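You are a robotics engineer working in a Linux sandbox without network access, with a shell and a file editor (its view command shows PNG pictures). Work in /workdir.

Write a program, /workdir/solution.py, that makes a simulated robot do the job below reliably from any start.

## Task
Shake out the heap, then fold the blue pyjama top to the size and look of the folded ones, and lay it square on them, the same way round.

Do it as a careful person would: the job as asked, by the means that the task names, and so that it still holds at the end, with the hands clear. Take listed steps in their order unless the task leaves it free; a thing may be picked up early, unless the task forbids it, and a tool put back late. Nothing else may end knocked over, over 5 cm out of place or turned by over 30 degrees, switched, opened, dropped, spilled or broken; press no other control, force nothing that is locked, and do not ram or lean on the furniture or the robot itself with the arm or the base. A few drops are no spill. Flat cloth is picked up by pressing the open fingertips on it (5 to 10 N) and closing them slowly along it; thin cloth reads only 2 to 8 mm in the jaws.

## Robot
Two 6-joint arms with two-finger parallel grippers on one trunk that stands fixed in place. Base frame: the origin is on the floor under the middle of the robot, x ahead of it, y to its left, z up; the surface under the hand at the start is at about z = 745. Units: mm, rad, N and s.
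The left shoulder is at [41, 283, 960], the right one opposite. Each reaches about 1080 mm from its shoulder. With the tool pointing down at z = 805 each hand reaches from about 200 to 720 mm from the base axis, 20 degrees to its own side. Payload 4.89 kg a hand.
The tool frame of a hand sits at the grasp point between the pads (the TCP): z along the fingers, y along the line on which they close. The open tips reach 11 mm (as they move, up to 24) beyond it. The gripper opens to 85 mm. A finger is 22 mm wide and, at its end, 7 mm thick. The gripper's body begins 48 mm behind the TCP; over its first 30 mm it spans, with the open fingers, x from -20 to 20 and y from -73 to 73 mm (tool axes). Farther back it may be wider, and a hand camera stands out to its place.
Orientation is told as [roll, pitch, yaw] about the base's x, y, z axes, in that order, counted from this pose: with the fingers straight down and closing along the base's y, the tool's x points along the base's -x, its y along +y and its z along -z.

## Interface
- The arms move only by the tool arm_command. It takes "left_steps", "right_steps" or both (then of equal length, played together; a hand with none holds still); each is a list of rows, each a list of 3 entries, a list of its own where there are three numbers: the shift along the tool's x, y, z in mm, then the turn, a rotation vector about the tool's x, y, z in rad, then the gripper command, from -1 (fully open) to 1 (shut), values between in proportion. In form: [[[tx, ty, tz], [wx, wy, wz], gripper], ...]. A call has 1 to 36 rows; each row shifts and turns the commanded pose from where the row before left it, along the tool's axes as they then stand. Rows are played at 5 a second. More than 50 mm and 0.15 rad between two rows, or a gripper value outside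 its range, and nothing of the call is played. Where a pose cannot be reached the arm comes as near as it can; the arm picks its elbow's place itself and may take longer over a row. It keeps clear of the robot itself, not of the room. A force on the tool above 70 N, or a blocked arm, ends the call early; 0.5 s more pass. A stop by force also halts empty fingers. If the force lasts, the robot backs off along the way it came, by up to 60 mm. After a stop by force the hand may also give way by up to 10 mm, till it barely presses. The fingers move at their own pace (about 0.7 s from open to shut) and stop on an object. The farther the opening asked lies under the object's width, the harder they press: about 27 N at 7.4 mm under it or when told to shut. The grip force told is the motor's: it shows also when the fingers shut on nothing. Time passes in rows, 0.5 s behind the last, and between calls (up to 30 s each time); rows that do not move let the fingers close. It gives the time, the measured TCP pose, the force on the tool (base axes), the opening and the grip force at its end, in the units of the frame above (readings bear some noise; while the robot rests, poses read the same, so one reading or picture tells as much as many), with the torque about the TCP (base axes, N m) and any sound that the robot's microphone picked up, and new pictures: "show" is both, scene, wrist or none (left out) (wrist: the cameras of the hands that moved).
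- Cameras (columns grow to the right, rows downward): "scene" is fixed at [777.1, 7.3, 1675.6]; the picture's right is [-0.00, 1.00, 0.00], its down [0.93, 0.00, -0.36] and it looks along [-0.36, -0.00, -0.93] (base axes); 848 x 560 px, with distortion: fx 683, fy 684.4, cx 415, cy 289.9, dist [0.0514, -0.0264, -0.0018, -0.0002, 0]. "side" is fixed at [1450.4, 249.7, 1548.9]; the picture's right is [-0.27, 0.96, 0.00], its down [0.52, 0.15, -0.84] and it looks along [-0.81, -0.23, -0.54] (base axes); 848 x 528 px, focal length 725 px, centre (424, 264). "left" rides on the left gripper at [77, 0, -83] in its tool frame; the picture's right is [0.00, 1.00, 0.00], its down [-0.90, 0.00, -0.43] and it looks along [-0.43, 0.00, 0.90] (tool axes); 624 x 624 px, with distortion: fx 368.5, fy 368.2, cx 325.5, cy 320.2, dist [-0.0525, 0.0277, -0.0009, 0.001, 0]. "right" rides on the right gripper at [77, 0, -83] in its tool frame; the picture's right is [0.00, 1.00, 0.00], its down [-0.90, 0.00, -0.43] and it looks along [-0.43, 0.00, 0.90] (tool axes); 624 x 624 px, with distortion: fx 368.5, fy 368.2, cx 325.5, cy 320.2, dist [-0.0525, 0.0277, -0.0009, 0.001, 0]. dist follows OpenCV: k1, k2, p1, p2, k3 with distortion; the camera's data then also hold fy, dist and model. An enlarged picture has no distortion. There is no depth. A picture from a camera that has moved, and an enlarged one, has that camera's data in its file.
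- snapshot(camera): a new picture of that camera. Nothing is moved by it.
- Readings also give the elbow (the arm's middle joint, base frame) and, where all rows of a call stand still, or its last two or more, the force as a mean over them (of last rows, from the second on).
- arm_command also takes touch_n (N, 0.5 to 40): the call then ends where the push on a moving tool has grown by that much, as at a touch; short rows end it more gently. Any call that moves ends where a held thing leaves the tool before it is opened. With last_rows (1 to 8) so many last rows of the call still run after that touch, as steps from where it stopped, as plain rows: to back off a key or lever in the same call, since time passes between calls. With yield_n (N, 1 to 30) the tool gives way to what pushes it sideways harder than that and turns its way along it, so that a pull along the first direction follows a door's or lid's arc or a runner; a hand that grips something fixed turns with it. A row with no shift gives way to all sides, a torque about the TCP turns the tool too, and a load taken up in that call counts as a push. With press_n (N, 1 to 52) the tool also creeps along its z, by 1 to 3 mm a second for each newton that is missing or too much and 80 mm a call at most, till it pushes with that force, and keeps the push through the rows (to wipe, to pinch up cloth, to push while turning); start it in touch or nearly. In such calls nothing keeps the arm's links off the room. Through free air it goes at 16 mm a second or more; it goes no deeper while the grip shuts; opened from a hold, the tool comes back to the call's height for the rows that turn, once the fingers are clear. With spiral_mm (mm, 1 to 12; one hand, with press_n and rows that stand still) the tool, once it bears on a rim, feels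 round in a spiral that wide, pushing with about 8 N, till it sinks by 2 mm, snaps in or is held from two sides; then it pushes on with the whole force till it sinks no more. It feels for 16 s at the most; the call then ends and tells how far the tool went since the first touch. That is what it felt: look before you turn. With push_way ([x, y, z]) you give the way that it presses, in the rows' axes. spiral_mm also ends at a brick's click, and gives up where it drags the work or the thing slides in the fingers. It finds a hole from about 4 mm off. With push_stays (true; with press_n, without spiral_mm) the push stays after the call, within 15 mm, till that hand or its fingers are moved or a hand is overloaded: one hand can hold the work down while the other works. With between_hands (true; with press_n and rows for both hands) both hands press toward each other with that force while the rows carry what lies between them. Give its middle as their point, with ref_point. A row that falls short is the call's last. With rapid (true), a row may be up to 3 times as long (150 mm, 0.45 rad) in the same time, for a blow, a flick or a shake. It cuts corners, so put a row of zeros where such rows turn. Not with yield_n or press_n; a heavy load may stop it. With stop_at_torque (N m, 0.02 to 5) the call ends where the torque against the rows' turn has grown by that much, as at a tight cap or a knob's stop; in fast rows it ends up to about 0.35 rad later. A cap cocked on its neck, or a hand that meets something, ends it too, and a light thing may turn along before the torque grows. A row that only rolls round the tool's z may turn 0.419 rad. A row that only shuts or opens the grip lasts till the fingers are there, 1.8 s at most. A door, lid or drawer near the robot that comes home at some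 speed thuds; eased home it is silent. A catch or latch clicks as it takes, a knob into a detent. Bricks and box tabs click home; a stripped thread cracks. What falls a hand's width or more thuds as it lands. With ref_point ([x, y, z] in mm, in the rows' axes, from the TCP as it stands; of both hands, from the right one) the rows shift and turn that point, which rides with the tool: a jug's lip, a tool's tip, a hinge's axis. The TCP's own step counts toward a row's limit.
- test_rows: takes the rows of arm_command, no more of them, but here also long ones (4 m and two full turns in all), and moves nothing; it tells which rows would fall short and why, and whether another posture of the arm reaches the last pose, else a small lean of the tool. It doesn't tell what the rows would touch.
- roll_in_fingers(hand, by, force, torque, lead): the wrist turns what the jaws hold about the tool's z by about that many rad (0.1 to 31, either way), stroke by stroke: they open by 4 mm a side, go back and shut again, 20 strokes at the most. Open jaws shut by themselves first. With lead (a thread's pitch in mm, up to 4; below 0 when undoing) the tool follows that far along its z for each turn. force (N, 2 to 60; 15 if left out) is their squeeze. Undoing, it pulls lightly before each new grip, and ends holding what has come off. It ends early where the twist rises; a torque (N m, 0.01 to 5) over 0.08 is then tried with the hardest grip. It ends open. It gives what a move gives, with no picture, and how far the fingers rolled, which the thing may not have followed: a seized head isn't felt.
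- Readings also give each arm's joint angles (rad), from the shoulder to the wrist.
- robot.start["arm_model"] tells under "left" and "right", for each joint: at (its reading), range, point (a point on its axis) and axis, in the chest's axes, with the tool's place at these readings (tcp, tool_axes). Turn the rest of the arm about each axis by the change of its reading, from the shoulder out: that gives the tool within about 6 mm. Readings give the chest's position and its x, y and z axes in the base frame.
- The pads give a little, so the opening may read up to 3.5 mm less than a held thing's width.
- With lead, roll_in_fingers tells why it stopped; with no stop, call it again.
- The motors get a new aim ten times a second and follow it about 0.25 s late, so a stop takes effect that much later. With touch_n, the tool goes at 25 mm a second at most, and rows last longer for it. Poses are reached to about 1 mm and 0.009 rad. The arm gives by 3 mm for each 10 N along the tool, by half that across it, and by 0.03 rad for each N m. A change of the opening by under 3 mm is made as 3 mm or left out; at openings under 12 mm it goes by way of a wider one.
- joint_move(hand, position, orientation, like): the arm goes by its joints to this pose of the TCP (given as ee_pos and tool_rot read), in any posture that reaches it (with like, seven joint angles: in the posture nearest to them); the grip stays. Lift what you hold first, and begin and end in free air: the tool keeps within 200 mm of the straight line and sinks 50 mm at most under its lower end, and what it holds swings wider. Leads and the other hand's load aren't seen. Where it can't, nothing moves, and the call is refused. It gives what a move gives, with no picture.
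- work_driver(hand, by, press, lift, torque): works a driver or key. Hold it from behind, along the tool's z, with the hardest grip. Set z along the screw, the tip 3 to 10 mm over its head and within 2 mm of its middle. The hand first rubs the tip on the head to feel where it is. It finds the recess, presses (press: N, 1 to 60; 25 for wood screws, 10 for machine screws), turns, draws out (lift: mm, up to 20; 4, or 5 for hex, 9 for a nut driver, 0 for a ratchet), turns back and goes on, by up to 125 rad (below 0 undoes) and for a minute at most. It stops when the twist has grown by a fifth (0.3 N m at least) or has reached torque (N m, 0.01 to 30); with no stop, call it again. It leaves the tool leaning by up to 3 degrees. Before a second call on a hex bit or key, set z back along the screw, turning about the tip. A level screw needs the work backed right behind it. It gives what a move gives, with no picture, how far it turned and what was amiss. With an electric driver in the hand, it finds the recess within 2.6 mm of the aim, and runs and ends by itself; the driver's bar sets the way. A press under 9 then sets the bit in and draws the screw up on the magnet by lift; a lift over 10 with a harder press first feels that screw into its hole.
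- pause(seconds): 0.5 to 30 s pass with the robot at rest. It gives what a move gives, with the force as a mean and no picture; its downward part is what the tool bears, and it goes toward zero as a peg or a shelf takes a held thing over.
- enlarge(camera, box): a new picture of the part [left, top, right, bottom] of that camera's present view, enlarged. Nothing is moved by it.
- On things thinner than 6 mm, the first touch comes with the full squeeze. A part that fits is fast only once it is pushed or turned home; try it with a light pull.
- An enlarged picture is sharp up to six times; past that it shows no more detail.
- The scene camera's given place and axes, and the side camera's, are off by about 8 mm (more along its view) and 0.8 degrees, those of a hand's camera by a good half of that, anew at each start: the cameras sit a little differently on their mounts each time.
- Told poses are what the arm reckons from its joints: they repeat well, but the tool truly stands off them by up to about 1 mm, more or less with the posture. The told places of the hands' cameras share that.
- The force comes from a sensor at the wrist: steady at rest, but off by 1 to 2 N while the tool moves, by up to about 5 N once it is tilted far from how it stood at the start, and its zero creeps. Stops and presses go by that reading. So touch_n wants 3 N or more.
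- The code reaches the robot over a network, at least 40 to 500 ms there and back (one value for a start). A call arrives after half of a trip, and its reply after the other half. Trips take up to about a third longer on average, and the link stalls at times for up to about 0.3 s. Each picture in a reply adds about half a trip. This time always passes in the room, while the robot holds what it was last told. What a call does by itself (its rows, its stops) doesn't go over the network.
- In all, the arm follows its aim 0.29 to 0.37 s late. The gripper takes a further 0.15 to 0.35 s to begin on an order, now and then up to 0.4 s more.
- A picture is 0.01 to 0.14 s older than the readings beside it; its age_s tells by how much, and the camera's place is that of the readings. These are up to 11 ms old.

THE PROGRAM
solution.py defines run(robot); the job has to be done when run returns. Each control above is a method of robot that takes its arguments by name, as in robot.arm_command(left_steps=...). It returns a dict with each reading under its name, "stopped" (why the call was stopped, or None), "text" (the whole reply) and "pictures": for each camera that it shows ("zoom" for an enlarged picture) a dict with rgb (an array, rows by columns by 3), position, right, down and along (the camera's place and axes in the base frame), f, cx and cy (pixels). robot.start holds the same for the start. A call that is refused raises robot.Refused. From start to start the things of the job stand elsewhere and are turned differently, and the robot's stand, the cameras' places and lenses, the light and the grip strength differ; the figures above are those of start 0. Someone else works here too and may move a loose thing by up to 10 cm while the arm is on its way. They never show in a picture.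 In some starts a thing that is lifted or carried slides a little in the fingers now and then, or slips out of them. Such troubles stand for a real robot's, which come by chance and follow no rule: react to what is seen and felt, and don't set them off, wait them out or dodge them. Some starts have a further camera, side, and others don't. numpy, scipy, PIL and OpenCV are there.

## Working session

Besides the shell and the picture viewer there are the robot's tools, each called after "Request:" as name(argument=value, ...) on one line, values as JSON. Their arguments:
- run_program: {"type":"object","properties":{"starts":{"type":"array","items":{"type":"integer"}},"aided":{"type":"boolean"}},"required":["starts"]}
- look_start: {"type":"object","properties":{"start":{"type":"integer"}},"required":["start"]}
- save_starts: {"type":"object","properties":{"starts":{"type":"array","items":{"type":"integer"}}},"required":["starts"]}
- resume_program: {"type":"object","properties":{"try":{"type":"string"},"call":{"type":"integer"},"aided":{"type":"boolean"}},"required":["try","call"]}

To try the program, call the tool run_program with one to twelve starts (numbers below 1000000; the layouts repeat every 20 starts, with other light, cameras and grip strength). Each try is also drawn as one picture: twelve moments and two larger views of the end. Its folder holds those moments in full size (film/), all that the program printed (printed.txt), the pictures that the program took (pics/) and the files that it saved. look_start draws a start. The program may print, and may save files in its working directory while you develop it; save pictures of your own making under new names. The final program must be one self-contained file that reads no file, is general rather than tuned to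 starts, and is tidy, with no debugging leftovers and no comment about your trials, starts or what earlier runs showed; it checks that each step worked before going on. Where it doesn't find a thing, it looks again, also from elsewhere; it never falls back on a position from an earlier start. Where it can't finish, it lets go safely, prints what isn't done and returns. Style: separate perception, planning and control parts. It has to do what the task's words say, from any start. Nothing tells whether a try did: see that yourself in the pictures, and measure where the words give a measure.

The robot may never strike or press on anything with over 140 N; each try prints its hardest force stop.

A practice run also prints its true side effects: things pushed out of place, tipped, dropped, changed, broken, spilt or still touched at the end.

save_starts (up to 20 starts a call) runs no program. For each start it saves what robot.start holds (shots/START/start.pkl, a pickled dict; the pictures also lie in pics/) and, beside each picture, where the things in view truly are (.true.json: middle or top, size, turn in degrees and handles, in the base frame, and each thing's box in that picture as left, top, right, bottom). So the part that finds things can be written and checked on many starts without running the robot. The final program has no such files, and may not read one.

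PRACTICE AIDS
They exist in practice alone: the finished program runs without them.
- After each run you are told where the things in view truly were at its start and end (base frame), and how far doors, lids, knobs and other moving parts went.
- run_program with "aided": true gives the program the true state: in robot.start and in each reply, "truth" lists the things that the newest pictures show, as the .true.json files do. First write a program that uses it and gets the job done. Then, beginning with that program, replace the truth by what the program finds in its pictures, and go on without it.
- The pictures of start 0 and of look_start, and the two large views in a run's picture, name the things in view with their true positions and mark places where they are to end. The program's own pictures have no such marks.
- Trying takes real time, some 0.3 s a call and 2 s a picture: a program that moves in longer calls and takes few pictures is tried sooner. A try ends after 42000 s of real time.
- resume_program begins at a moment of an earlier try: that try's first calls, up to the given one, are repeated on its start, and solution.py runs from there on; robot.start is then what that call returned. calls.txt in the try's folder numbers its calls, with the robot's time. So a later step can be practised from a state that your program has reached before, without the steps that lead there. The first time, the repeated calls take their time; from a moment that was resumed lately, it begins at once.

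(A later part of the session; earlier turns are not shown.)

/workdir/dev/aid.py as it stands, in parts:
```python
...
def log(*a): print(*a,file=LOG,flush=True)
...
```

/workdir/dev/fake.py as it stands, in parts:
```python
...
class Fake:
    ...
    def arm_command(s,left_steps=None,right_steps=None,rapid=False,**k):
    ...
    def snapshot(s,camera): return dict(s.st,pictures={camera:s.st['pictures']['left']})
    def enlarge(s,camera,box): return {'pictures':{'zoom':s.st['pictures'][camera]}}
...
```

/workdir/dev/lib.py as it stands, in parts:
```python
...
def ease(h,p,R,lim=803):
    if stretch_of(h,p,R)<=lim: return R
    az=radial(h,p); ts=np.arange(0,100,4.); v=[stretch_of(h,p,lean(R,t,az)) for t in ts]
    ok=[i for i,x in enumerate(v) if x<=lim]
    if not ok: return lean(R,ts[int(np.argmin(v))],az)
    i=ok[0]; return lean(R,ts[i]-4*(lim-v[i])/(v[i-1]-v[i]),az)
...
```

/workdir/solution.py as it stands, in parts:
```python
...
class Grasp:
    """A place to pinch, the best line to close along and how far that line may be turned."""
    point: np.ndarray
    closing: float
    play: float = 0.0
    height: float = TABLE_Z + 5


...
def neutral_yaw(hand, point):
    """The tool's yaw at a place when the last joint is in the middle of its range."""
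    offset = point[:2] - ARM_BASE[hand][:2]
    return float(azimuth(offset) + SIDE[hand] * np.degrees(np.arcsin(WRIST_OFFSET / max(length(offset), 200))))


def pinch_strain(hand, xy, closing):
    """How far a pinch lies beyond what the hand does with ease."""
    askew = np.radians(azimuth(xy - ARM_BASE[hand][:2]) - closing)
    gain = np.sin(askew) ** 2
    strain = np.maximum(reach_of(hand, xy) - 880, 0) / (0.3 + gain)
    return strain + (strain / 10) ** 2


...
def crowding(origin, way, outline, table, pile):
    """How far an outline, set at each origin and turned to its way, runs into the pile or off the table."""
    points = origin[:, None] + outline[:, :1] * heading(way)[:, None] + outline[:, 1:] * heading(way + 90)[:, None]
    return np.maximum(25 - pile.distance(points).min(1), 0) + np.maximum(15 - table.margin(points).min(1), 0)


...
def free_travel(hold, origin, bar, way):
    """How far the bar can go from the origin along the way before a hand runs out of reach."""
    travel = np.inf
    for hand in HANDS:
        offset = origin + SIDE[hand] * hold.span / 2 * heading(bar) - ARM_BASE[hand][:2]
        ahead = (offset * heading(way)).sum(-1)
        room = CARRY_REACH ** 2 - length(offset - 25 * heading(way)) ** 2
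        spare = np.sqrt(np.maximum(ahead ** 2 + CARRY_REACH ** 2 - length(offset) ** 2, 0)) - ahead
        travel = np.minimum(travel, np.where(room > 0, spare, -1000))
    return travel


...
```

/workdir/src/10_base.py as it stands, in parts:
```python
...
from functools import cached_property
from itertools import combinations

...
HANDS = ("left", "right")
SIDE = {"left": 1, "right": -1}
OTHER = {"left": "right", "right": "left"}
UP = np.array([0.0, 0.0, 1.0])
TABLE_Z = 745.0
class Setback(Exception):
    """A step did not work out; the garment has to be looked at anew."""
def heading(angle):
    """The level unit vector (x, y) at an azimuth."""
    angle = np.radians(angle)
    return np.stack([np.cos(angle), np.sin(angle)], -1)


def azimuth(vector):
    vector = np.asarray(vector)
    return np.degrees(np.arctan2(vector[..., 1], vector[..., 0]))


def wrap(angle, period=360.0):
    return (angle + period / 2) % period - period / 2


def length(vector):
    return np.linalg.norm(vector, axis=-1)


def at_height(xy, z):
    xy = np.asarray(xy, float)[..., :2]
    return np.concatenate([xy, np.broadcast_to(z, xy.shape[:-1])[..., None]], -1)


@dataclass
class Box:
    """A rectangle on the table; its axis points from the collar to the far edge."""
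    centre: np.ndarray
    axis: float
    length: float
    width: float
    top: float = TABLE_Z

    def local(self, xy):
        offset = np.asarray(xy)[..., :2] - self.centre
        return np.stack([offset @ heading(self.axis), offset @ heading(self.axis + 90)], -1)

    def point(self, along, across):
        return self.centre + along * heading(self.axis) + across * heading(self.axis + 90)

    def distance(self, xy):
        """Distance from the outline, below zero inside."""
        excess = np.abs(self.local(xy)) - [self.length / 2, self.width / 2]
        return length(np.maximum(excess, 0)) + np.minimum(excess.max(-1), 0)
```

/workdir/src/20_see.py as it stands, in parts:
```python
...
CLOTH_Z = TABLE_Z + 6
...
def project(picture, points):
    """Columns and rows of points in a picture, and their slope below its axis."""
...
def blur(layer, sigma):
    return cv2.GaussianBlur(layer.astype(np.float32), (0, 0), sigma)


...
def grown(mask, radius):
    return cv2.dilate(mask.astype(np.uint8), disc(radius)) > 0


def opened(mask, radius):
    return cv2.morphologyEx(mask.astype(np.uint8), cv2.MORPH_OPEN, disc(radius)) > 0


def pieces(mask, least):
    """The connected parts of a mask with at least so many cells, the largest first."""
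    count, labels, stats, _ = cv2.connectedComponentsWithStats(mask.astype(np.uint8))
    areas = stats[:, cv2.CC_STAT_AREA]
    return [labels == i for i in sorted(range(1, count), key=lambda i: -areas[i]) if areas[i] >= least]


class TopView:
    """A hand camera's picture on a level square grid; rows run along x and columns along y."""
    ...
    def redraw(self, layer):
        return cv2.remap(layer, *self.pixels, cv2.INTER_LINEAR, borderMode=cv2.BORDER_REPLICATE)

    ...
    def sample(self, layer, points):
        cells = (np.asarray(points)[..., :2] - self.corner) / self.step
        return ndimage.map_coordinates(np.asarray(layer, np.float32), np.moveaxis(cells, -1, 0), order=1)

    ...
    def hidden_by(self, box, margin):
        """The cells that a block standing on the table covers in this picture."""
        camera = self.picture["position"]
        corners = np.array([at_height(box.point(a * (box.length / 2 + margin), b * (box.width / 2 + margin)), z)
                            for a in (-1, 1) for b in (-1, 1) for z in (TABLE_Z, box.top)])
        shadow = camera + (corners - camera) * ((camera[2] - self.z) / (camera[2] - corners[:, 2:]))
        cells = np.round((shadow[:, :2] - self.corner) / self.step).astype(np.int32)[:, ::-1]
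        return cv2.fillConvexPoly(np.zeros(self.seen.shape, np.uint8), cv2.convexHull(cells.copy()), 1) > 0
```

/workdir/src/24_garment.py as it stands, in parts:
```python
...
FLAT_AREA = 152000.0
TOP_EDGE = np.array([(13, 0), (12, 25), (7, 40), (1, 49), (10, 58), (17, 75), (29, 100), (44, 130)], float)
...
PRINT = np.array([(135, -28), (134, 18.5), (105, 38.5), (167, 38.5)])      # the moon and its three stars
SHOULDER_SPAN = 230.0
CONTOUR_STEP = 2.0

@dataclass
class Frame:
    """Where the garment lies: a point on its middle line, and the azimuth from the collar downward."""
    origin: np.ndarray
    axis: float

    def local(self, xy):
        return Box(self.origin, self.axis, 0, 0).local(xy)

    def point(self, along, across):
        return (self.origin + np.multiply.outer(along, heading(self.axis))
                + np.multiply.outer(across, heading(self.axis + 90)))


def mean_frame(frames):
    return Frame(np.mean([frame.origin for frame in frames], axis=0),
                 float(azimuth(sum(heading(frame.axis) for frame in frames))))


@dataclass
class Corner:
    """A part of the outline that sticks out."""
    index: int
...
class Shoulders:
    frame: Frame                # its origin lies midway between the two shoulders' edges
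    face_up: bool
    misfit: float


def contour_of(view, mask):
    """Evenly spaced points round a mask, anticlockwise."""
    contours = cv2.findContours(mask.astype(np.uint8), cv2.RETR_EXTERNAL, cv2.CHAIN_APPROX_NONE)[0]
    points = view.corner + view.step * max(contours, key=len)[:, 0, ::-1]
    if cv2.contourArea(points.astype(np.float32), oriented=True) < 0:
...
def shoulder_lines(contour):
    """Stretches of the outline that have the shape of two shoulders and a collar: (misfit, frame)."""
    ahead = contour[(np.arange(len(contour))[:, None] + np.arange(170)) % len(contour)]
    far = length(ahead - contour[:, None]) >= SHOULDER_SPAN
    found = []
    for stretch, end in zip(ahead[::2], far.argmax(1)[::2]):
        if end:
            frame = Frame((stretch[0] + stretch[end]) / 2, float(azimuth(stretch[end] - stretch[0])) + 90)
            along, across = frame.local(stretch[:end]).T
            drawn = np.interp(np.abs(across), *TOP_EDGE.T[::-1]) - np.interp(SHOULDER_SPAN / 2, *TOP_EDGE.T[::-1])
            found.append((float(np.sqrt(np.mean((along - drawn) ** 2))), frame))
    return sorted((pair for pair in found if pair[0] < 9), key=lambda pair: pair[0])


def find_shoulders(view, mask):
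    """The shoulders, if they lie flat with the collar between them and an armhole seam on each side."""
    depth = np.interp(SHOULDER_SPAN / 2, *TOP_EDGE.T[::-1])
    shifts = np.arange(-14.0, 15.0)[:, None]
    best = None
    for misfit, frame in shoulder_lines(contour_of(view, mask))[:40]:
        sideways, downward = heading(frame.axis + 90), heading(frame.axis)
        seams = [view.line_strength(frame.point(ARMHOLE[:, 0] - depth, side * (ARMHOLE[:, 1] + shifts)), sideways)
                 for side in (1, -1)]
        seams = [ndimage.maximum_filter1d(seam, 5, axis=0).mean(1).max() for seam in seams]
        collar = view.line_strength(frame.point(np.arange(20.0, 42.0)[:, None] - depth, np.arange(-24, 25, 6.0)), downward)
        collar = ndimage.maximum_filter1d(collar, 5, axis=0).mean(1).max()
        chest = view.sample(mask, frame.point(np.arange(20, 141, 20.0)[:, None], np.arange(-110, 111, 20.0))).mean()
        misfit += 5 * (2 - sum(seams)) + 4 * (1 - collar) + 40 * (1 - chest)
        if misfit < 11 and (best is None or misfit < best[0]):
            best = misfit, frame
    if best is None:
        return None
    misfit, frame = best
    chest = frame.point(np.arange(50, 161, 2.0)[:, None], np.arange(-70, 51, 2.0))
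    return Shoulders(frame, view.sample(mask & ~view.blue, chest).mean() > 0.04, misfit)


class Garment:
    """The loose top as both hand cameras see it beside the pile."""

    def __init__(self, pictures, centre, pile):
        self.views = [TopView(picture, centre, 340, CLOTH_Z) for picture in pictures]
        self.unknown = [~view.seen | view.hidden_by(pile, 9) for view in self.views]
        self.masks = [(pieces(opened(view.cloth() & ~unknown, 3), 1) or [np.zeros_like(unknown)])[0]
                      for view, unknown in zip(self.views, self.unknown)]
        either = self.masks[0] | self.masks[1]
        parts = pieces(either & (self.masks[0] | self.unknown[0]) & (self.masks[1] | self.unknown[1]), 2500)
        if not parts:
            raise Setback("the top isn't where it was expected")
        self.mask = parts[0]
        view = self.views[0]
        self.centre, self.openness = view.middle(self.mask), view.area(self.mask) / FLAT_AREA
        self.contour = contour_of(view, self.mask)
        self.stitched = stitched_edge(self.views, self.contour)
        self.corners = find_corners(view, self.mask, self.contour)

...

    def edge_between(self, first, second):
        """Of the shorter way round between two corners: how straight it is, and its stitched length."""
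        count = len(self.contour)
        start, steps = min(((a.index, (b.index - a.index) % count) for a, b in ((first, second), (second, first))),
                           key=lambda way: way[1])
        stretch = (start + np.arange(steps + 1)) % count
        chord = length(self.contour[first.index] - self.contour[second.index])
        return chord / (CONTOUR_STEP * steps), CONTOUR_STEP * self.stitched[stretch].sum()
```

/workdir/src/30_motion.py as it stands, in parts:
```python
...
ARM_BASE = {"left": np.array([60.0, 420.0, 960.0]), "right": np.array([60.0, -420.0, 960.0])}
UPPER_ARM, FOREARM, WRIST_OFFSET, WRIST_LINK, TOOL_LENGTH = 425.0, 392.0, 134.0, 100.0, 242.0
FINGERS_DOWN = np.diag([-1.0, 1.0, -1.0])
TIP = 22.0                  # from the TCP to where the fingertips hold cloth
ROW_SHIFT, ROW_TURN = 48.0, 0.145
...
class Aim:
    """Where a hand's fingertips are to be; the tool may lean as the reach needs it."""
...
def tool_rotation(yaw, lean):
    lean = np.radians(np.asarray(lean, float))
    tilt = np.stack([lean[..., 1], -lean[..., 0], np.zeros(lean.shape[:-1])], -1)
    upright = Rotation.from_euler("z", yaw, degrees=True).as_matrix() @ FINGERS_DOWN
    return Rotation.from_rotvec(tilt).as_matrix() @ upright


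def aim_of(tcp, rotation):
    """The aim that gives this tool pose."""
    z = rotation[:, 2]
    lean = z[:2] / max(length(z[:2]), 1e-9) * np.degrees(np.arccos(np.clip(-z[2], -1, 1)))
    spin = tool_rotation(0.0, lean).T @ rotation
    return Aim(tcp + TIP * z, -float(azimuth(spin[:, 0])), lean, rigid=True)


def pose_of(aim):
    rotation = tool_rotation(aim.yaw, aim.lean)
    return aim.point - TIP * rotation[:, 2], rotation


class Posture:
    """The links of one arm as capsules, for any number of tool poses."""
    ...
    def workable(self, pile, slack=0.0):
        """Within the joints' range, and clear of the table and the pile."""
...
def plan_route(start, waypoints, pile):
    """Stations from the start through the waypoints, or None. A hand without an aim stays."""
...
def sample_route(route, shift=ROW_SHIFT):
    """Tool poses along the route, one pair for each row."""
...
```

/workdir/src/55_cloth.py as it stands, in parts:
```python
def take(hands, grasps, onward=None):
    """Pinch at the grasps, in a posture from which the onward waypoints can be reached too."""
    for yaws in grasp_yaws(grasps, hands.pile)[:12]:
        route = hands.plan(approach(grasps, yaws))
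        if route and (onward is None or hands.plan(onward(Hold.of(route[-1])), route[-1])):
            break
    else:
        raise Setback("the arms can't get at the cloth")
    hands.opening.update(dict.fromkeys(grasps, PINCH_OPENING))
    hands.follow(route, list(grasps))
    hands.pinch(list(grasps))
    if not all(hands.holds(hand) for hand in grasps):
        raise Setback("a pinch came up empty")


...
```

View /tmp/m.png

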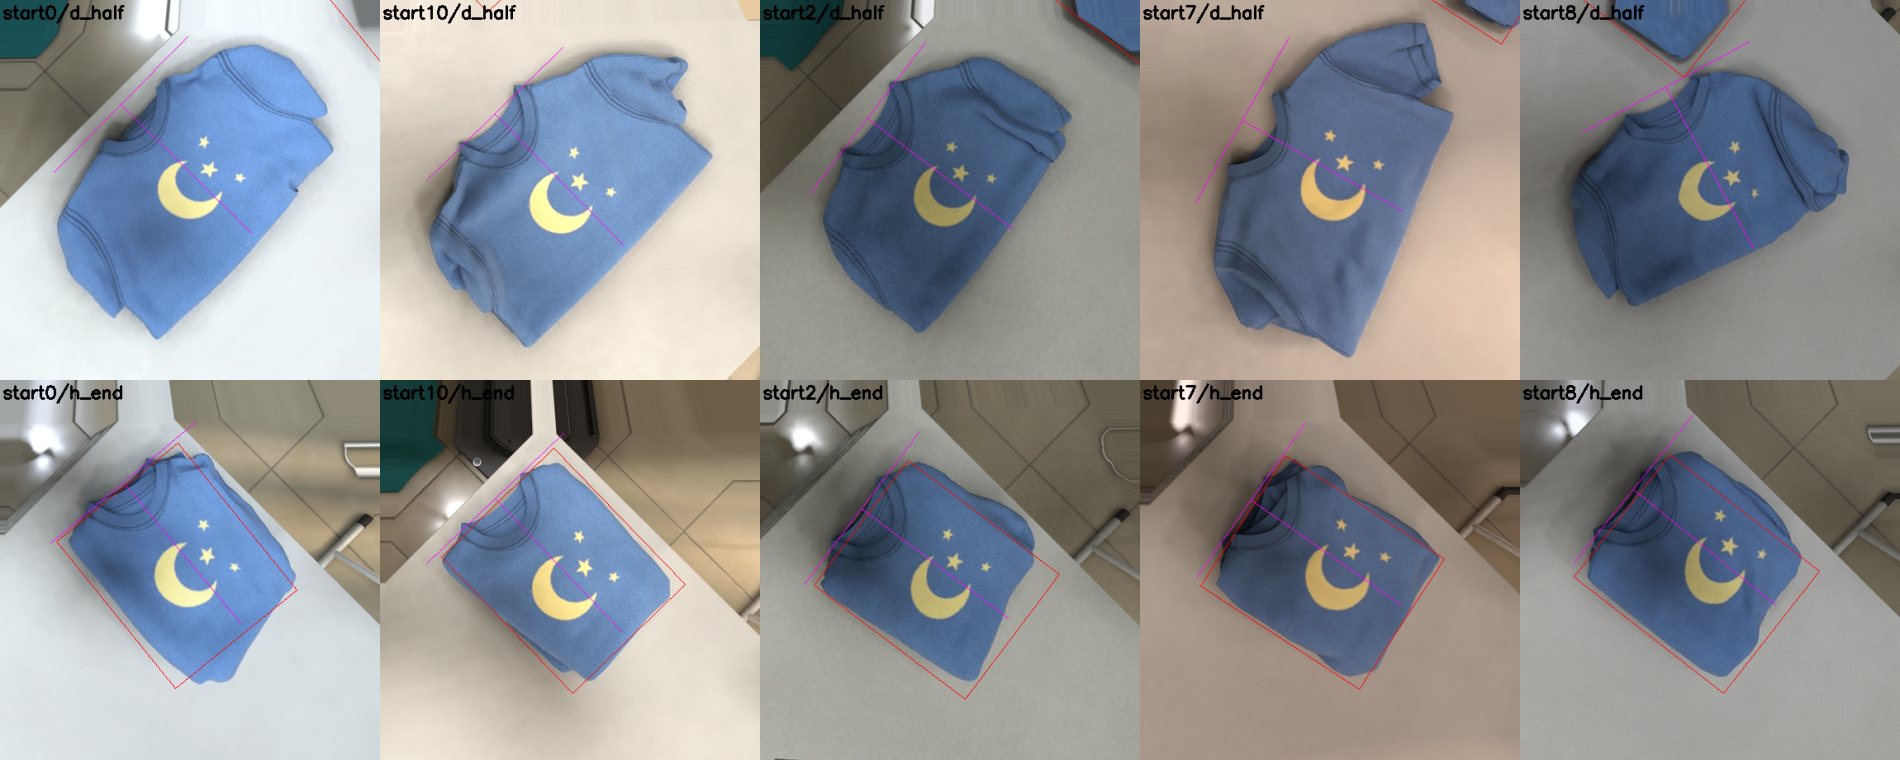

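```bash
cd /workdir; mkdir -p old; cp -r src old/src_009
python3 - <<'E'
import re
s=open('src/10_base.py').read()
s=s.replace('''    def distance(self, xy):
        """Distance from the outline, below zero inside."""''','''    def corners(self, margin=0.0):
        return np.array([self.point(a * (self.length / 2 + margin), b * (self.width / 2 + margin))
                         for a, b in ((-1, -1), (-1, 1), (1, 1), (1, -1))])

    def distance(self, xy):
        """Distance from the outline, below zero inside."""''')
s=s.replace('''class Box:
    """A rectangle on the table; its axis points from the collar to the far edge."""
    centre: np.ndarray
    axis: float
    length: float
    width: float
    top: float = TABLE_Z

    def local(self, xy):
        offset = np.asarray(xy)[..., :2] - self.centre
        return np.stack([offset @ heading(self.axis), offset @ heading(self.axis + 90)], -1)

    def point(self, along, across):
        return self.centre + along * heading(self.axis) + across * heading(self.axis + 90)
''','''class Frame:
    """A point on the table and an azimuth; on a garment that runs from the collar downward."""
    origin: np.ndarray
    axis: float

    def local(self, xy):
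        offset = np.asarray(xy)[..., :2] - self.origin
        return np.stack([offset @ heading(self.axis), offset @ heading(self.axis + 90)], -1)

    def point(self, along, across):
        return (self.origin + np.multiply.outer(along, heading(self.axis))
                + np.multiply.outer(across, heading(self.axis + 90)))


@dataclass
class Box(Frame):
    """A rectangle round its origin."""
    length: float
    width: float
    top: float = TABLE_Z
''')
open('src/10_base.py','w').write(s.rstrip()+'\n')
s=open('src/20_see.py').read()
s=s.replace('''        corners = np.array([at_height(box.point(a * (box.length / 2 + margin), b * (box.width / 2 + margin)), z)
                            for a in (-1, 1) for b in (-1, 1) for z in (TABLE_Z, box.top)])
''','''        corners = np.concatenate([at_height(box.corners(margin), z) for z in (TABLE_Z, box.top)])
''')
open('src/20_see.py','w').write(s)
E
cat > src/22_find.py <<'E'


# ---------------------------------------------------------------------------
# Perception: the table, the pile and what else lies there
# ---------------------------------------------------------------------------

ROOM_CENTRE, ROOM_RADIUS = np.array([720.0, 0.0]), 700.0
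MOON_AREA = 1200.0          # the least that the printed moon covers


def room_view(picture, z):
    return TopView(picture, ROOM_CENTRE, ROOM_RADIUS, z, 2.5)


def best_run(values):
    """The slice with the greatest sum."""
    sums = np.r_[0, np.cumsum(values)]
    stop = int(np.argmax(sums - np.minimum.accumulate(sums)))
    return slice(int(np.argmin(sums[:stop + 1])), stop)


def best_rectangle(view, votes, centre, axes, radius, step):
    """The rectangle near the centre that takes in the greatest sum of votes, or None."""
    offsets = np.arange(-radius, radius + 1, step)
    best = 0, None
    for axis in axes:
        grid = Frame(centre, axis).point(offsets[:, None], offsets)
        turned = view.sample(votes, grid)
        rows = columns = slice(int(0.4 * len(offsets)), int(0.6 * len(offsets)))
        for _ in range(3):
            rows = best_run(turned[:, columns].sum(1))
            columns = best_run(turned[rows].sum(0))
        if turned[rows, columns].sum() > best[0]:
            size = step * len(offsets[rows]), step * len(offsets[columns])
            best = turned[rows, columns].sum(), Box(grid[rows, columns].mean((0, 1)), axis, *size)
    return best[1]


def table_top(view):
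    """The smooth, pale surface that the cloth lies on."""
    shade = np.log(np.asarray(view.picture["rgb"], np.float32) + 8)
    slope = view.redraw(np.hypot(*np.gradient(blur(shade, 1.2), axis=(0, 1))).max(-1))
    cloth = view.cloth()
    around = grown(cloth, 60 / view.step) & ~grown(cloth, 25 / view.step) & view.seen
    reference = around if around.any() else view.seen
    brightness = view.shade - np.median(view.shade[reference])
    plain = (slope < 0.028) & view.seen & ((np.abs(view.tint) < 0.035) & (brightness > -0.7) | (brightness > -0.1))
    parts = pieces(opened(plain, 8 / view.step), 4000 / view.step ** 2)
    top = grown(cloth, 15 / view.step)
    for part in [part for part in parts if (part & around).sum() > 0.12 * around.sum()] or parts[:1]:
        top |= grown(part, 5 / view.step)
    return top


def find_table(pictures):
    views = [room_view(picture, TABLE_Z) for picture in pictures]
    votes = sum(np.where(table_top(view), 1.0, -1.0) * view.seen for view in views)
    return best_rectangle(views[0], np.clip(votes, -1, 1) - 0.02, ROOM_CENTRE, np.arange(0, 90, 1.5), 800, 6.0)


def print_marks(view, mask):
    """The middles and areas of the marks printed on a piece of cloth, the largest first."""
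    marks = pieces(opened(mask & view.yellow, 1 / view.step), 35 / view.step ** 2)
    return [(view.middle(mark), view.area(mark)) for mark in marks]


def print_axis(marks):
    """From the collar downward, as the moon and its stars tell; None if they don't show."""
    if not marks or marks[0][1] < MOON_AREA:
        return None
    stars = [(point, area) for point, area in marks[1:] if length(point - marks[0][0]) < 110]
    if len(stars) < 2:
        return None
    points, areas = map(np.array, zip(*stars))
    return float(azimuth(np.average(points, 0, areas) - marks[0][0])) - 90


def sight_moons(pictures, z):
    """Where whole moons show on blue cloth, the largest first."""
    views = [room_view(picture, z) for picture in pictures]
    moons = []
    for point, area in sorted((mark for view in views for mark in print_marks(view, view.cloth())), key=lambda m: -m[1]):
        if area > MOON_AREA and all(length(point - moon) > 60 for moon in moons):
            moons.append(point)
    return moons


def measure_pile(pictures, centre, top):
    """The pile near the centre, and the share of its rim that is clear of other cloth; None if it doesn't show."""
    views = [TopView(picture, centre, 260, top) for picture in pictures]
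    mask = views[0].cloth() & views[1].cloth()
    marks = [print_marks(view, grown(mask, 3)) for view in views]
    shown = [one for one in marks if print_axis(one) is not None]
    if not shown:
        return None
    axes = print_axis(shown[0]) + np.arange(-14, 14.1, 0.5)
    pile = best_rectangle(views[0], np.where(mask, 1.0, -2.0), shown[0][0][0], axes, 190, 1.5)
    if pile is None or not 140 < pile.width < pile.length < 290:
        return None
    rim = np.abs(pile.distance(views[0].grid) - 16) < 3
    clear = ~mask & views[0].seen & views[1].seen
    return replace(pile, axis=wrap(pile.axis), top=top), float(clear[rim].mean())


def sight_garment(pictures, table, pile):
    """The points of the largest piece of loose cloth on the table, and whether all of it shows; or None."""
    views = [room_view(picture, CLOTH_Z + 10) for picture in pictures]
    loose = np.any([view.cloth() & ~view.hidden_by(pile, 12) for view in views], axis=0)
    parts = [part for part in pieces(opened(loose, 2), 600) if table.distance(views[0].middle(part)) < 60]
    if not parts:
        return None
    unseen = ~np.all([view.seen for view in views], axis=0)
    return views[0].grid[parts[0]], not (grown(parts[0], 2) & unseen).any()


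def box_round(picture, points):
    """A square part of a picture that shows all of the points."""
    columns, rows, _ = project(picture, points)
    low, high = np.array([columns.min(), rows.min()]), np.array([columns.max(), rows.max()])
    size = np.array(picture["rgb"].shape[1::-1])
    half = int(min((high - low).max() / 2 + 16, size.min() / 2))
    middle = np.clip((low + high) / 2, half, size - half).astype(int)
    return np.r_[middle - half, middle + half].tolist()
E
python3 - <<'E'
s=open('/workdir/src/24_garment.py').read()
a=s.index('@dataclass\nclass Frame:'); b=s.index('def mean_frame')
s=s[:a]+s[b:]
s=s.replace("SHOULDER_SPAN = 230.0\n","SHOULDER_SPAN, SHOULDER_EDGE = 230.0, 36.5\n")
s=s.replace("np.interp(SHOULDER_SPAN / 2, *TOP_EDGE.T[::-1])\n            found","SHOULDER_EDGE\n            found")
s=s.replace("    depth = np.interp(SHOULDER_SPAN / 2, *TOP_EDGE.T[::-1])\n","").replace("- depth,","- SHOULDER_EDGE,")
s=s.replace("if misfit < 11 and","if misfit < 9.5 and")
s=s.replace("view.sample(mask & ~view.blue, chest)","view.sample(mask & view.yellow, chest)")
s=s.replace('''    def __init__(self, pictures, centre, pile):
        self.views = [TopView(picture, centre, 340, CLOTH_Z) for picture in pictures]
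        self.unknown = [~view.seen | view.hidden_by(pile, 9) for view in self.views]
''','''    def __init__(self, pictures, centre, z, pile=None):
        self.views = [TopView(picture, centre, 340, z) for picture in pictures]
        self.unknown = [~view.seen | (pile is not None and view.hidden_by(pile, 12)) for view in self.views]
''')
s=s.replace('"""The loose top as both hand cameras see it beside the pile."""','"""The top as both hand cameras see it at a height; a pile beside it is left out."""')
s=s.replace('''    def edge_between(self''','''    def print_frame(self):
        frames = [frame for frame in map(find_print, self.views, self.masks) if frame]
        return mean_frame(frames) if frames else None

    def edge_between(self''')
s=s.rstrip()+'''


def bottom_edge(outline, half_width):
    """A line through the far edge of an outline that is given in the garment's frame: (reach, slope, unevenness)."""
    along, across = outline[(np.abs(outline[:, 1]) < half_width) & (outline[:, 0] > PRINT[0, 0] + 15)].T
    if len(along) < half_width / 2:
        raise Setback("the fold doesn't show")
    slope, reach = np.polyfit(across, along, 1)
    return reach, slope, np.abs(along - reach - slope * across).max()
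'''
open('/workdir/src/24_garment.py','w').write(s)
E
cat > src/40_plan.py <<'E'


# ---------------------------------------------------------------------------
# Planning: how to take the garment
# ---------------------------------------------------------------------------

HOVER_Z = TABLE_Z + 60
PILE_GAP = 38.0             # kept between the pile and the middle of a pinch
PARKED = {hand: Aim(np.array([520.0, SIDE[hand] * 380.0, TABLE_Z + 400]), 0.0) for hand in HANDS}
CAMERA_MOUNT = np.array([77.0, 0.0, -83.0])


@dataclass
class Grasp:
    """A place to pinch, the best line to close along and how far that line may be turned."""
    point: np.ndarray
    closing: float
    play: float = 0.0
    height: float = TABLE_Z + 5


@dataclass
class Hold:
    """Cloth held by one hand, or by both as if at the ends of a bar."""
    centre: np.ndarray
    bar: float                  # azimuth from the right hand to the left one
    span: float
    yaws: dict                  # of the holding hands' tools, counted from the bar

    @classmethod
    def of(cls, aims, hands=HANDS):
        points = np.array([aims[hand].point[:2] for hand in HANDS if hand in hands])
        across = points[0] - points[-1]
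        bar = 90 + wrap(float(azimuth(across)) - 90) if len(points) == 2 else 90.0
        neutral = {hand: neutral_yaw(hand, aims[hand].point) for hand in hands}
        yaws = {hand: neutral[hand] + wrap(aims[hand].yaw - neutral[hand]) - bar for hand in hands}
        return cls(points.mean(0), bar, float(length(across)), yaws)

    def at(self, centre, z, bar=None, lean=(0.0, 0.0)):
        bar = self.bar if bar is None else bar
        aims = {}
        for hand, yaw in self.yaws.items():
            point = at_height(centre + SIDE[hand] * self.span / 2 * heading(bar), z)
            neutral = neutral_yaw(hand, point)
            aims[hand] = Aim(point, np.clip(bar + yaw, neutral - 148, neutral + 148), np.array(lean, float))
        return aims


def neutral_yaw(hand, point):
    """The tool's yaw at a place when the last joint is in the middle of its range."""
    offset = point[:2] - ARM_BASE[hand][:2]
    return float(azimuth(offset) + SIDE[hand] * np.degrees(np.arcsin(WRIST_OFFSET / max(length(offset), 200))))


def pinch_strain(hand, xy, closing):
    """How far a pinch lies beyond what the hand does with ease."""
    offset = xy - ARM_BASE[hand][:2]
    strain = np.maximum(length(offset) - 880, 0) / (0.3 + np.sin(np.radians(azimuth(offset) - closing)) ** 2)
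    return strain + (strain / 10) ** 2


def approach(grasps, yaws):
    """Waypoints that bring open fingertips above the cloth, and then down to it."""
    return [{hand: Aim(at_height(grasp.point, max(grasp.height + rise, floor)), yaws[hand], level_tips=True)
             for hand, grasp in grasps.items()} for rise, floor in ((100, TABLE_Z + 140), (30, HOVER_Z), (5, TABLE_Z))]


def grasp_yaws(grasps, turn, pile):
    """Ways to set the tools for these grasps that leave room for a turn afterwards, the easiest first."""
    choices = []
    for hand, grasp in grasps.items():
        found = []
        for offset in np.arange(-(grasp.play // 15), grasp.play // 15 + 1) * 15.0:
            for yaw in grasp.closing + offset + np.array([-90.0, 90.0]):
                leans = np.arange(-40, 41, 4.0)[:, None] * heading(yaw)
                rotation = tool_rotation(yaw, leans)
                posture = Posture(hand, at_height(grasp.point, grasp.height + 5) - TIP * rotation[..., 2], rotation)
                cost = length(leans) + 0.06 * np.abs(posture.roll) + np.maximum(np.abs(posture.roll - turn) - 135, 0)
                cost = np.where(posture.workable(pile), cost, np.inf).min()
                if len(grasps) == 2:
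                    across = grasps[OTHER[hand]].point - grasp.point
                    camera_inside = max(0.0, -np.cos(np.radians(yaw - azimuth(across))))
                    cost += np.clip(260 - length(across), 0, 140) / 8 * camera_inside
                if np.isfinite(cost):
                    found.append((cost + 18 * (offset / max(grasp.play, 15)) ** 2, yaw))
        choices.append(sorted(found)[:6])
    ranked = sorted(product(*choices), key=lambda choice: sum(cost for cost, _ in choice))
    return [{hand: yaw for hand, (_, yaw) in zip(grasps, choice)} for choice in ranked]


def clear_of(pile, grasps):
    return all(pile.distance(grasp.point) > PILE_GAP for grasp in grasps.values())


def corner_grasps(garment, pile, shunned):
    """Grasps that open the garment further, the most promising first: (grasps, whether they take the hem).

    Shunned is a list of places, each with the price of taking hold there.
    """
    def worth(hand, corner):
        price = sum(price for place, price in shunned if length(place - corner.point) < 60)
        strain = min(pinch_strain(hand, corner.point, corner.outward + turn) for turn in (-45, 0, 45))
        return 250 * corner.sharpness - price - 0.4 * strain

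    options = []
    for left, right in permutations(garment.corners, 2):
        span, askew = length(left.point - right.point), abs(wrap(azimuth(left.point - right.point) - 90))
        if span > 110 and askew < 105:
            straightness, stitched = garment.edge_between(left, right)
            straight = np.clip((straightness - 0.82) / 0.1, 0, 1)
            score = (0.5 * min(span, 330) + straight * (30 + 0.6 * min(stitched, span)) - 0.8 * max(askew - 55, 0)
                     + worth("left", left) + worth("right", right))
            options.append((score, {"left": left, "right": right}, straight > 0.5 and stitched > max(0.5 * span, 130)))
    options += [(worth(hand, corner) - 60, {hand: corner}, False) for hand in HANDS for corner in garment.corners]
    ranked = [({hand: Grasp(corner.point, corner.outward, 45) for hand, corner in corners.items()}, hem)
              for _, corners, hem in sorted(options, key=lambda option: -option[0])]
    ranked += [({hand: Grasp(garment.centre, 0.0, 90)}, False) for hand in HANDS]
    return [(grasps, hem) for grasps, hem in ranked if clear_of(pile, grasps)]


def shoulder_grasps(frame, along, across, height=TABLE_Z + 5):
    """Grasps on both sides of the collar, each for the hand that it suits, the better way round first."""
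    flank = 1 if heading(frame.axis + 90)[1] > 0 else -1
    ways = (flank, -flank) if abs(heading(frame.axis + 90)[1]) < 0.3 else (flank,)
    return [{hand: Grasp(frame.point(along, way * SIDE[hand] * across), frame.axis + 15 * way * SIDE[hand], 30, height)
             for hand in HANDS} for way in ways]


def viewpoints(target, radius, pile):
    """Aims from which both hand cameras take in a circle on the table, the steepest view first."""
    distance = np.clip(radius / np.tan(np.radians(21)), 470, 700)
    for slant in np.radians(np.arange(0, 45, 5)):
        aims = {}
        for hand in HANDS:
            camera = np.array([target[0] - distance * np.sin(slant), 0.7 * target[1] + SIDE[hand] * 125,
                               TABLE_Z + distance * np.cos(slant)])
            sight = at_height(target, TABLE_Z) - camera
            lean = heading(azimuth(sight)) * np.degrees(np.arctan2(length(sight[:2]), -sight[2])) - [7.3, 0.0]
            aims[hand] = Aim(camera + tool_rotation(0.0, lean) @ (TIP * UP - CAMERA_MOUNT), 0.0, lean, rigid=True)
        if all(Posture(hand, *pose_of(aim)).workable(pile) for hand, aim in aims.items()):
            yield [aims]


# ---------------------------------------------------------------------------
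# Planning: how to lay the garment
# ---------------------------------------------------------------------------

BODY_WIDTH, SLEEVE_SPAN = 308.0, 450.0
HEM_DROP, SHOULDER_DROP = 385.0, 355.0      # how far the top hangs below hands that hold it there
ABOVE_SHOULDERS = 35.0      # what the collar adds to the length of cloth that is held by the shoulders
FOLD_LOSS = 15.0            # cloth taken up by the rounding of a fold
CARRY_REACH = 1045.0
# Back over a fold: how far ahead of its end and how high, as shares of the top layer's length, and the tools' lean.
BOTTOM_RETURN = ((0.68, 0.82, 0), (0.34, 0.55, 0), (0.10, 0.40, 0), (0.0, 0.28, 0), (0.0, 0.11, 0))
SIDE_RETURN = ((0.67, 0.72, 10), (0.32, 0.37, 30), (0.085, 0.17, 40), (0.0, 0.125, 40))


def placements(bars):
    """A grid of places before the robot, each with every one of the bar directions."""
    x, y, bar = (grid.ravel() for grid in np.meshgrid(np.arange(520, 1061, 20.0), np.arange(-420, 421, 20.0), bars))
    return np.stack([x, y], -1), bar


def crowding(origin, way, outline, table, pile):
    """How far an outline, set at each origin and turned to its way, runs into the pile or off the table."""
    points = origin[:, None] + outline[:, :1] * heading(way)[:, None] + outline[:, 1:] * heading(way + 90)[:, None]
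    return np.maximum(30 - pile.distance(points).min(1), 0) + np.maximum(15 + table.distance(points).max(1), 0)


def best_places(cost, origin, way, outline, table, pile, count=24):
    """Indices of cheap places that differ from each other, with a price on crowding the pile or the table's edge."""
    ranking = np.flatnonzero(np.isfinite(cost))
    for part in (outline[::11], outline):
        total = cost[ranking] + 6 * crowding(origin[ranking], way[ranking], part, table, pile)
        ranking = ranking[np.argsort(total)[:1500]]
    chosen = []
    for i in ranking:
        if len(chosen) < count and all(way[i] != way[j] or length(origin[i] - origin[j]) > 55 for j in chosen):
            chosen.append(i)
    return chosen


def rectangle(near, far, width):
    along, across = np.linspace(near, far, 9), np.linspace(-width / 2, width / 2, 13)
    return np.array([(a, b) for a in along for b in across[[0, -1]]] + [(a, b) for a in along[[0, -1]] for b in across])


def free_travel(hold, origin, bar, way):
    """How far the bar can go from the origin along the way before a hand runs out of reach."""
    travel = np.inf
    for hand in hold.yaws:
        offset = origin + SIDE[hand] * hold.span / 2 * heading(bar) - ARM_BASE[hand][:2]
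        ahead = (offset * heading(way)).sum(-1)
        spare = np.sqrt(np.maximum(ahead ** 2 + CARRY_REACH ** 2 - length(offset) ** 2, 0)) - ahead
        travel = np.minimum(travel, np.where(length(offset - 50 * heading(way)) < CARRY_REACH, spare, -1000))
    return travel


def hanging_place(table, pile):
    """A free place above the table that both hands reach with ease."""
    origin, way = placements([0.0])
    return origin[np.argmin(length(origin - [800, 0]) + 3 * crowding(origin, way, rectangle(-90, 90, 240), table, pile))]


def lifting_path(hold, place, rise):
    return [hold.at(hold.centre + 0.2 * (place - hold.centre), TABLE_Z + 130),
            hold.at(place, TABLE_Z + rise, np.clip(hold.bar, 50, 130))]


def spreading_paths(hold, drop, low_span, table, pile):
    """Paths that lay hanging cloth out so that its low end can be pinched next, the best first."""
    origin, bar = placements(np.arange(25, 156, 10.0))
    origin, bar, way = np.tile(origin, (2, 1)), np.tile(bar, 2), np.r_[bar - 90, bar + 90]
    travel = np.minimum(free_travel(hold, origin, bar, way), drop)
    cost = 1.5 * (drop - travel) + 0.15 * np.abs(bar - hold.bar) + 2.0 * np.maximum(np.abs(bar - 90) - 55, 0)
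    for hand in HANDS:
        cost += pinch_strain(hand, origin + 45 * heading(way) + SIDE[hand] * low_span / 2 * heading(bar), way)
    cost[travel < 0.6 * drop] = np.inf
    outline = np.r_[rectangle(0, 70, low_span + 50), rectangle(70, 170, SLEEVE_SPAN - 40),
                    rectangle(170, drop, max(hold.span + 30, BODY_WIDTH))]
    for i in best_places(cost, origin, way, outline, table, pile):
        profile = [(-60, drop + 30), (15, drop - 30), (travel[i], max(drop - travel[i], 26)), (travel[i], 24)]
        yield [hold.at(origin[i] + ahead * heading(way[i]), TABLE_Z + rise, bar[i]) for ahead, rise in profile]


def doubling_path(hold, end, bar, surface, drop, top_length, way_back):
    """Lay hanging cloth down along the end frame's axis, then bring the hands back over it to that frame."""
    landing = 2 * top_length - drop + FOLD_LOSS
    profile = [(landing - 25, drop + 25, 0), (landing + 35, drop - 15, 0),
               (top_length + 15, drop - top_length + landing + 10, 0)]
    profile += [(ahead * top_length, rise * top_length, lean) for ahead, rise, lean in way_back]
    return [hold.at(end.point(ahead, 0.0), surface + rise, bar, lean * heading(end.axis)) for ahead, rise, lean in profile]


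def pile_flank(pile):
    """The side of the garment, +1 for the wearer's left, by which it is carried to the pile."""
    return 1 if heading(pile.axis)[1] > 0 else -1


def bottom_fold_paths(hold, facing, folded_length, table, pile):
    """Paths that leave cloth hanging by the shoulders front up with its bottom folded under, the best first.

    Facing is +1 if the left hand has the wearer's left shoulder, and -1 if it has the other.
    """
    top_length, flank = folded_length - ABOVE_SHOULDERS, pile_flank(pile)
    origin, slant = placements(np.arange(20, 66, 5.0))
    way = flank * (90 - facing * (90 - slant))
    bar = 90 + wrap(way + 90 * facing - 90)
    cost = 0.8 * np.abs(slant - 45) + 5 * np.maximum(top_length + 15 - free_travel(hold, origin, bar, way), 0)
    for hand in HANDS:
        along = top_length - 20 if SIDE[hand] == flank else 55
        cost += pinch_strain(hand, origin + along * heading(way) + flank * 90 * heading(way + 90), way + 90)
        cost += 0.1 * pinch_strain(hand, origin + SIDE[hand] * hold.span / 2 * heading(bar), way)
    outline = np.r_[rectangle(-ABOVE_SHOULDERS, top_length, BODY_WIDTH), rectangle(0, 150, SLEEVE_SPAN - 40)]
    for i in best_places(cost, origin, way, outline, table, pile):
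        yield doubling_path(hold, Frame(origin[i], way[i]), bar[i], TABLE_Z, SHOULDER_DROP, top_length, BOTTOM_RETURN)


def side_grasps(frame, fold, half_width, pile):
    """Two pinches through all layers, on the line that is to become one side of the folded top."""
    flank = pile_flank(pile)
    hem = 2 * fold - SHOULDER_DROP - ABOVE_SHOULDERS + FOLD_LOSS
    near, far = np.clip(hem + 24, 50, fold - 135), fold - 20
    return {hand: Grasp(frame.point(far if SIDE[hand] == flank else near, flank * half_width), frame.axis + 90,
                        height=TABLE_Z + 12) for hand in HANDS}


def stacking_path(hold, frame, folded_length, half_width, pile):
    """Lift a half folded top by its side and let it double itself onto the pile."""
    flank = pile_flank(pile)
    along = frame.local(hold.centre)[0] - folded_length / 2
    end = Frame(pile.point(along, flank * (half_width - 4)), pile.axis - 90 * flank)
    bar = pile.axis + 90 - 90 * flank
    path = doubling_path(hold, end, bar, pile.top, BODY_WIDTH / 2 + half_width - 10, 2 * half_width + 2, SIDE_RETURN)
    lifted = hold.centre - flank * 50 * heading(frame.axis + 90)
    before = Hold.of(path[0]).centre - 70 * heading(end.axis)
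    return [hold.at(lifted, TABLE_Z + 130), hold.at(lifted, pile.top + 335), hold.at(before, pile.top + 335, bar)] + path
E
cat > src/50_control.py <<'E'


# ---------------------------------------------------------------------------
# Control: the hands
# ---------------------------------------------------------------------------

FULL_OPENING, PINCH_OPENING, RELEASE_OPENING = 85.0, 38.0, 30.0
PINCH_FORCE = 7.0
HOLDING_WIDTH = 1.2         # the jaws read less than this when they are empty


class Hands:
    """Moves the arms and keeps the newest readings."""

    def __init__(self, robot):
        self.robot = robot
        self.reading = robot.start
        self.pile = None
        self.opening = dict.fromkeys(HANDS, PINCH_OPENING)

    def force(self, hand):
        return np.array(self.reading[hand + "_ft_force"], float)

    def pose(self, hand):
        rotation = Rotation.from_euler("xyz", self.reading[hand + "_tool_rot"]).as_matrix() @ FINGERS_DOWN
        return np.array(self.reading[hand + "_ee_pos"], float), rotation

    def aims(self):
        return {hand: aim_of(*self.pose(hand)) for hand in HANDS}

    def holding(self):
        return [hand for hand in HANDS if self.opening[hand] == 0 and self.reading[hand + "_grip_width"] > HOLDING_WIDTH]

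    def hold(self):
        return Hold.of(self.aims(), self.holding())

    def plan(self, waypoints, start=None):
        return plan_route(start or self.aims(), waypoints, self.pile)

    def first_route(self, paths, trouble):
        for path in paths:
            route = self.plan(path)
            if route:
                return route
        raise Setback(trouble)

    def row(self, hand, shift=(0, 0, 0), turn=(0, 0, 0), opening=None):
        opening = self.opening[hand] if opening is None else opening
        return [list(map(float, shift)), list(map(float, turn)), float(1 - 2 * opening / FULL_OPENING)]

    def rows(self, hand, poses):
        return [self.row(hand, axes.T @ (next_tcp - tcp), Rotation.from_matrix(axes.T @ next_axes).as_rotvec())
                for (tcp, axes), (next_tcp, next_axes) in zip([self.pose(hand)] + poses, poses)]

    def command(self, rows, **options):
        held = self.holding()
        try:
            self.reading = self.robot.arm_command(**{hand + "_steps": steps for hand, steps in rows.items()}, **options)
        except self.robot.Refused as refusal:
            raise Setback("a move was refused: %s" % refusal) from refusal
        if self.holding() != held and "press_n" not in options:
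            raise Setback("the cloth slipped from the fingers")
        if self.reading["stopped"] and "touch_n" not in options:
            raise Setback("a move ended early: %s" % self.reading["stopped"])

    def play(self, poses, hands, **options):
        rows = {hand: self.rows(hand, [pair[hand] for pair in poses]) for hand in hands}
        if any(length(shift) > 50 or length(turn) > 0.15 for steps in rows.values() for shift, turn, _ in steps):
            options["rapid"] = True
        self.command(rows, **options)

    def follow(self, route, shift=ROW_SHIFT, rest=0):
        hands = [hand for hand in HANDS if route[-1][hand] is not route[0][hand]]
        poses = sample_route(route, shift)
        poses += poses[-1:] * rest
        for first in range(0, len(poses), 36):
            self.play(poses[first:first + 36], hands)
        for hand in hands:
            if length(self.pose(hand)[0] - poses[-1][hand][0]) > 15:
                raise Setback("the %s arm fell short of its goal" % hand)

    def move(self, waypoints, **options):
        self.follow(self.first_route([waypoints], "no clear way for the arms"), **options)

    def travel(self, paths):
        """Take the empty hands along the first path that works, by way of the sides if need be."""
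        paths = list(paths)
        detours = [[], [PARKED]] + [[{hand: PARKED[hand]} for hand in order] for order in permutations(HANDS)]
        self.follow(self.first_route((way + path for way in detours for path in paths), "no clear way for the arms"), rest=1)

    def feel(self, route, hands, force):
        """Follow a short route slowly, until a hand meets a force."""
        self.play(sample_route(route, 5.0)[:36], hands, touch_n=force)

    def pinch(self, route, hands):
        """Sink along the route, press the open fingertips on the cloth and close them slowly along it."""
        unloaded = {hand: self.force(hand)[2] for hand in hands}
        self.feel(route, hands, 4.0)
        down = np.mean([self.pose(hand)[1].T @ -UP for hand in hands], axis=0)
        press = {"press_n": PINCH_FORCE + float(np.clip(np.mean(list(unloaded.values())), -3, 3)),
                 "push_way": (down / length(down)).tolist()}
        for _ in range(5):
            self.command({hand: [self.row(hand)] * 3 for hand in hands}, **press)
            if all(self.force(hand)[2] - unloaded[hand] > 0.55 * PINCH_FORCE for hand in hands):
                break
        self.opening.update(dict.fromkeys(hands, 0.0))
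        openings = PINCH_OPENING * np.array([0.7, 0.4, 0, 0, 0, 0, 0, 0])
        self.command({hand: [self.row(hand, (0.4 * (-1) ** i, 0, 0), opening=opening) for i, opening in enumerate(openings)]
                      for hand in hands}, **press)

    def pull_taut(self, limit):
        """Draw the hands apart until the cloth between them is straight; returns the hold with a little slack."""
        hold = self.hold()
        route = self.plan([replace(hold, span=limit).at(hold.centre, self.aims()["left"].point[2])])
        if route and limit > hold.span + 5:
            self.feel(route, HANDS, 3.0)
        hold = self.hold()
        return replace(hold, span=hold.span - 14)

    def shake(self, hold, strokes):
        """Jerk the hanging cloth up and down."""
        hands = self.holding()
        z = self.aims()[hands[0]].point[2]
        route = self.first_route(([hold.at(hold.centre, z + rise)] for rise in (110, 70)), "no room to shake the cloth")
        high = {hand: pose_of(route[-1][hand]) for hand in hands}
        low = {hand: (tcp - (route[-1][hand].point[2] - z) * UP, axes) for hand, (tcp, axes) in high.items()}
        self.play([high, high, low, low] * strokes, hands)

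    def let_go(self, hands=HANDS):
        """Open the fingers, draw them back off the cloth and lift them."""
        self.opening.update(dict.fromkeys(hands, RELEASE_OPENING))
        self.command({hand: [self.row(hand)] for hand in hands})
        self.command({hand: [self.row(hand, (0, 0, -22))] * 2 + [self.row(hand, self.pose(hand)[1].T @ UP * 30)] * 2
                      for hand in hands})

    def reach_for(self, grasps, turn=0.0, onward=None):
        """A route down to the grasps that allows a turn and the onward path after it, or None."""
        aside = [{hand: PARKED[hand]} for hand in HANDS if hand not in grasps]
        for yaws in grasp_yaws(grasps, turn, self.pile)[:12]:
            *above, down = approach(grasps, yaws)
            route = self.plan(aside + above)
            descent = route and self.plan([down], route[-1])
            if descent and (onward is None or self.plan(onward(Hold.of(descent[-1], grasps)), descent[-1])):
                return route, descent
        return None

    def take(self, grasps, routes):
        """Pinch the cloth; returns the hands that came up empty."""
        self.opening.update(dict.fromkeys(grasps, PINCH_OPENING))
        self.follow(routes[0], rest=1)
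        self.pinch(routes[1], list(grasps))
        return [hand for hand in grasps if hand not in self.holding()]
E
rm src/55_cloth.py
cat > src/60_eyes.py <<'E'


# ---------------------------------------------------------------------------
# Control: the hand cameras
# ---------------------------------------------------------------------------

SURVEY_SPOTS = np.array([(540, 0), (860, 0), (700, -330), (700, 330), (420, 0)], float)
WIDE_VIEW = 260.0
FREE_RIM = 0.93


class Eyes:
    """Looks with the hand cameras, and keeps track of the table and the pile."""

    def __init__(self, hands):
        self.hands = hands
        self.table = None

    @property
    def pile(self):
        return self.hands.pile

    def view(self, target, radius):
        self.hands.travel(viewpoints(target, radius, self.pile))
        return [self.hands.robot.snapshot(camera=hand)["pictures"][hand] for hand in HANDS]

    def close_ups(self, pictures, points, z):
        points = np.concatenate([at_height(points, height) for height in (TABLE_Z, z + 30)])
        return [self.hands.robot.enlarge(camera=hand, box=box_round(picture, points))["pictures"]["zoom"]
                for hand, picture in zip(HANDS, pictures)]

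    def view_pile(self, pile):
        return self.close_ups(self.view(pile.origin, 190), pile.corners(50), pile.top)

    def survey(self):
        """Find the table and the pile on it; returns where the heap was seen."""
        pictures, top = [], TABLE_Z + 40
        for spot in SURVEY_SPOTS:
            pictures += self.view(spot, WIDE_VIEW)
            if len(pictures) == 2:
                continue
            self.table = find_table(pictures)
            for moon in sight_moons(pictures, top) if self.table else []:
                found = measure_pile(self.view(moon, 210), moon, top)
                if found and found[1] > 0.6:
                    self.hands.pile = replace(found[0], top=self.feel_height(found[0].origin))
                    sighting = sight_garment(pictures, self.table, self.pile)
                    return sighting[0].mean(0) if sighting else spot
        raise Setback("the folded tops are nowhere to be seen")

    def feel_height(self, place):
        hand = "left" if place[1] > 0 else "right"
        above, below = ({hand: Aim(at_height(place, TABLE_Z + rise), 0.0)} for rise in (130, 0))
        self.hands.travel([[{**PARKED, **above}]])
        self.hands.feel(self.hands.first_route([[below]], "the pile is out of reach"), [hand], 3.0)
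        top = self.hands.aims()[hand].point[2]
        self.hands.move([above])
        if not TABLE_Z + 8 < top < TABLE_Z + 120:
            raise Setback("the pile wasn't felt where it was seen")
        return float(top)

    def check_pile(self):
        """Measure the pile anew; while other cloth covers it, it stays as it was seen last."""
        known = self.pile
        found = measure_pile(self.view_pile(known), known.origin, known.top)
        if not found or found[1] < FREE_RIM:
            for moon in sight_moons(self.view(known.origin, WIDE_VIEW), known.top):
                if 40 < length(moon - known.origin) < 160:
                    found = measure_pile(self.view(moon, 210), moon, known.top) or found
        if found:
            pile, free = found
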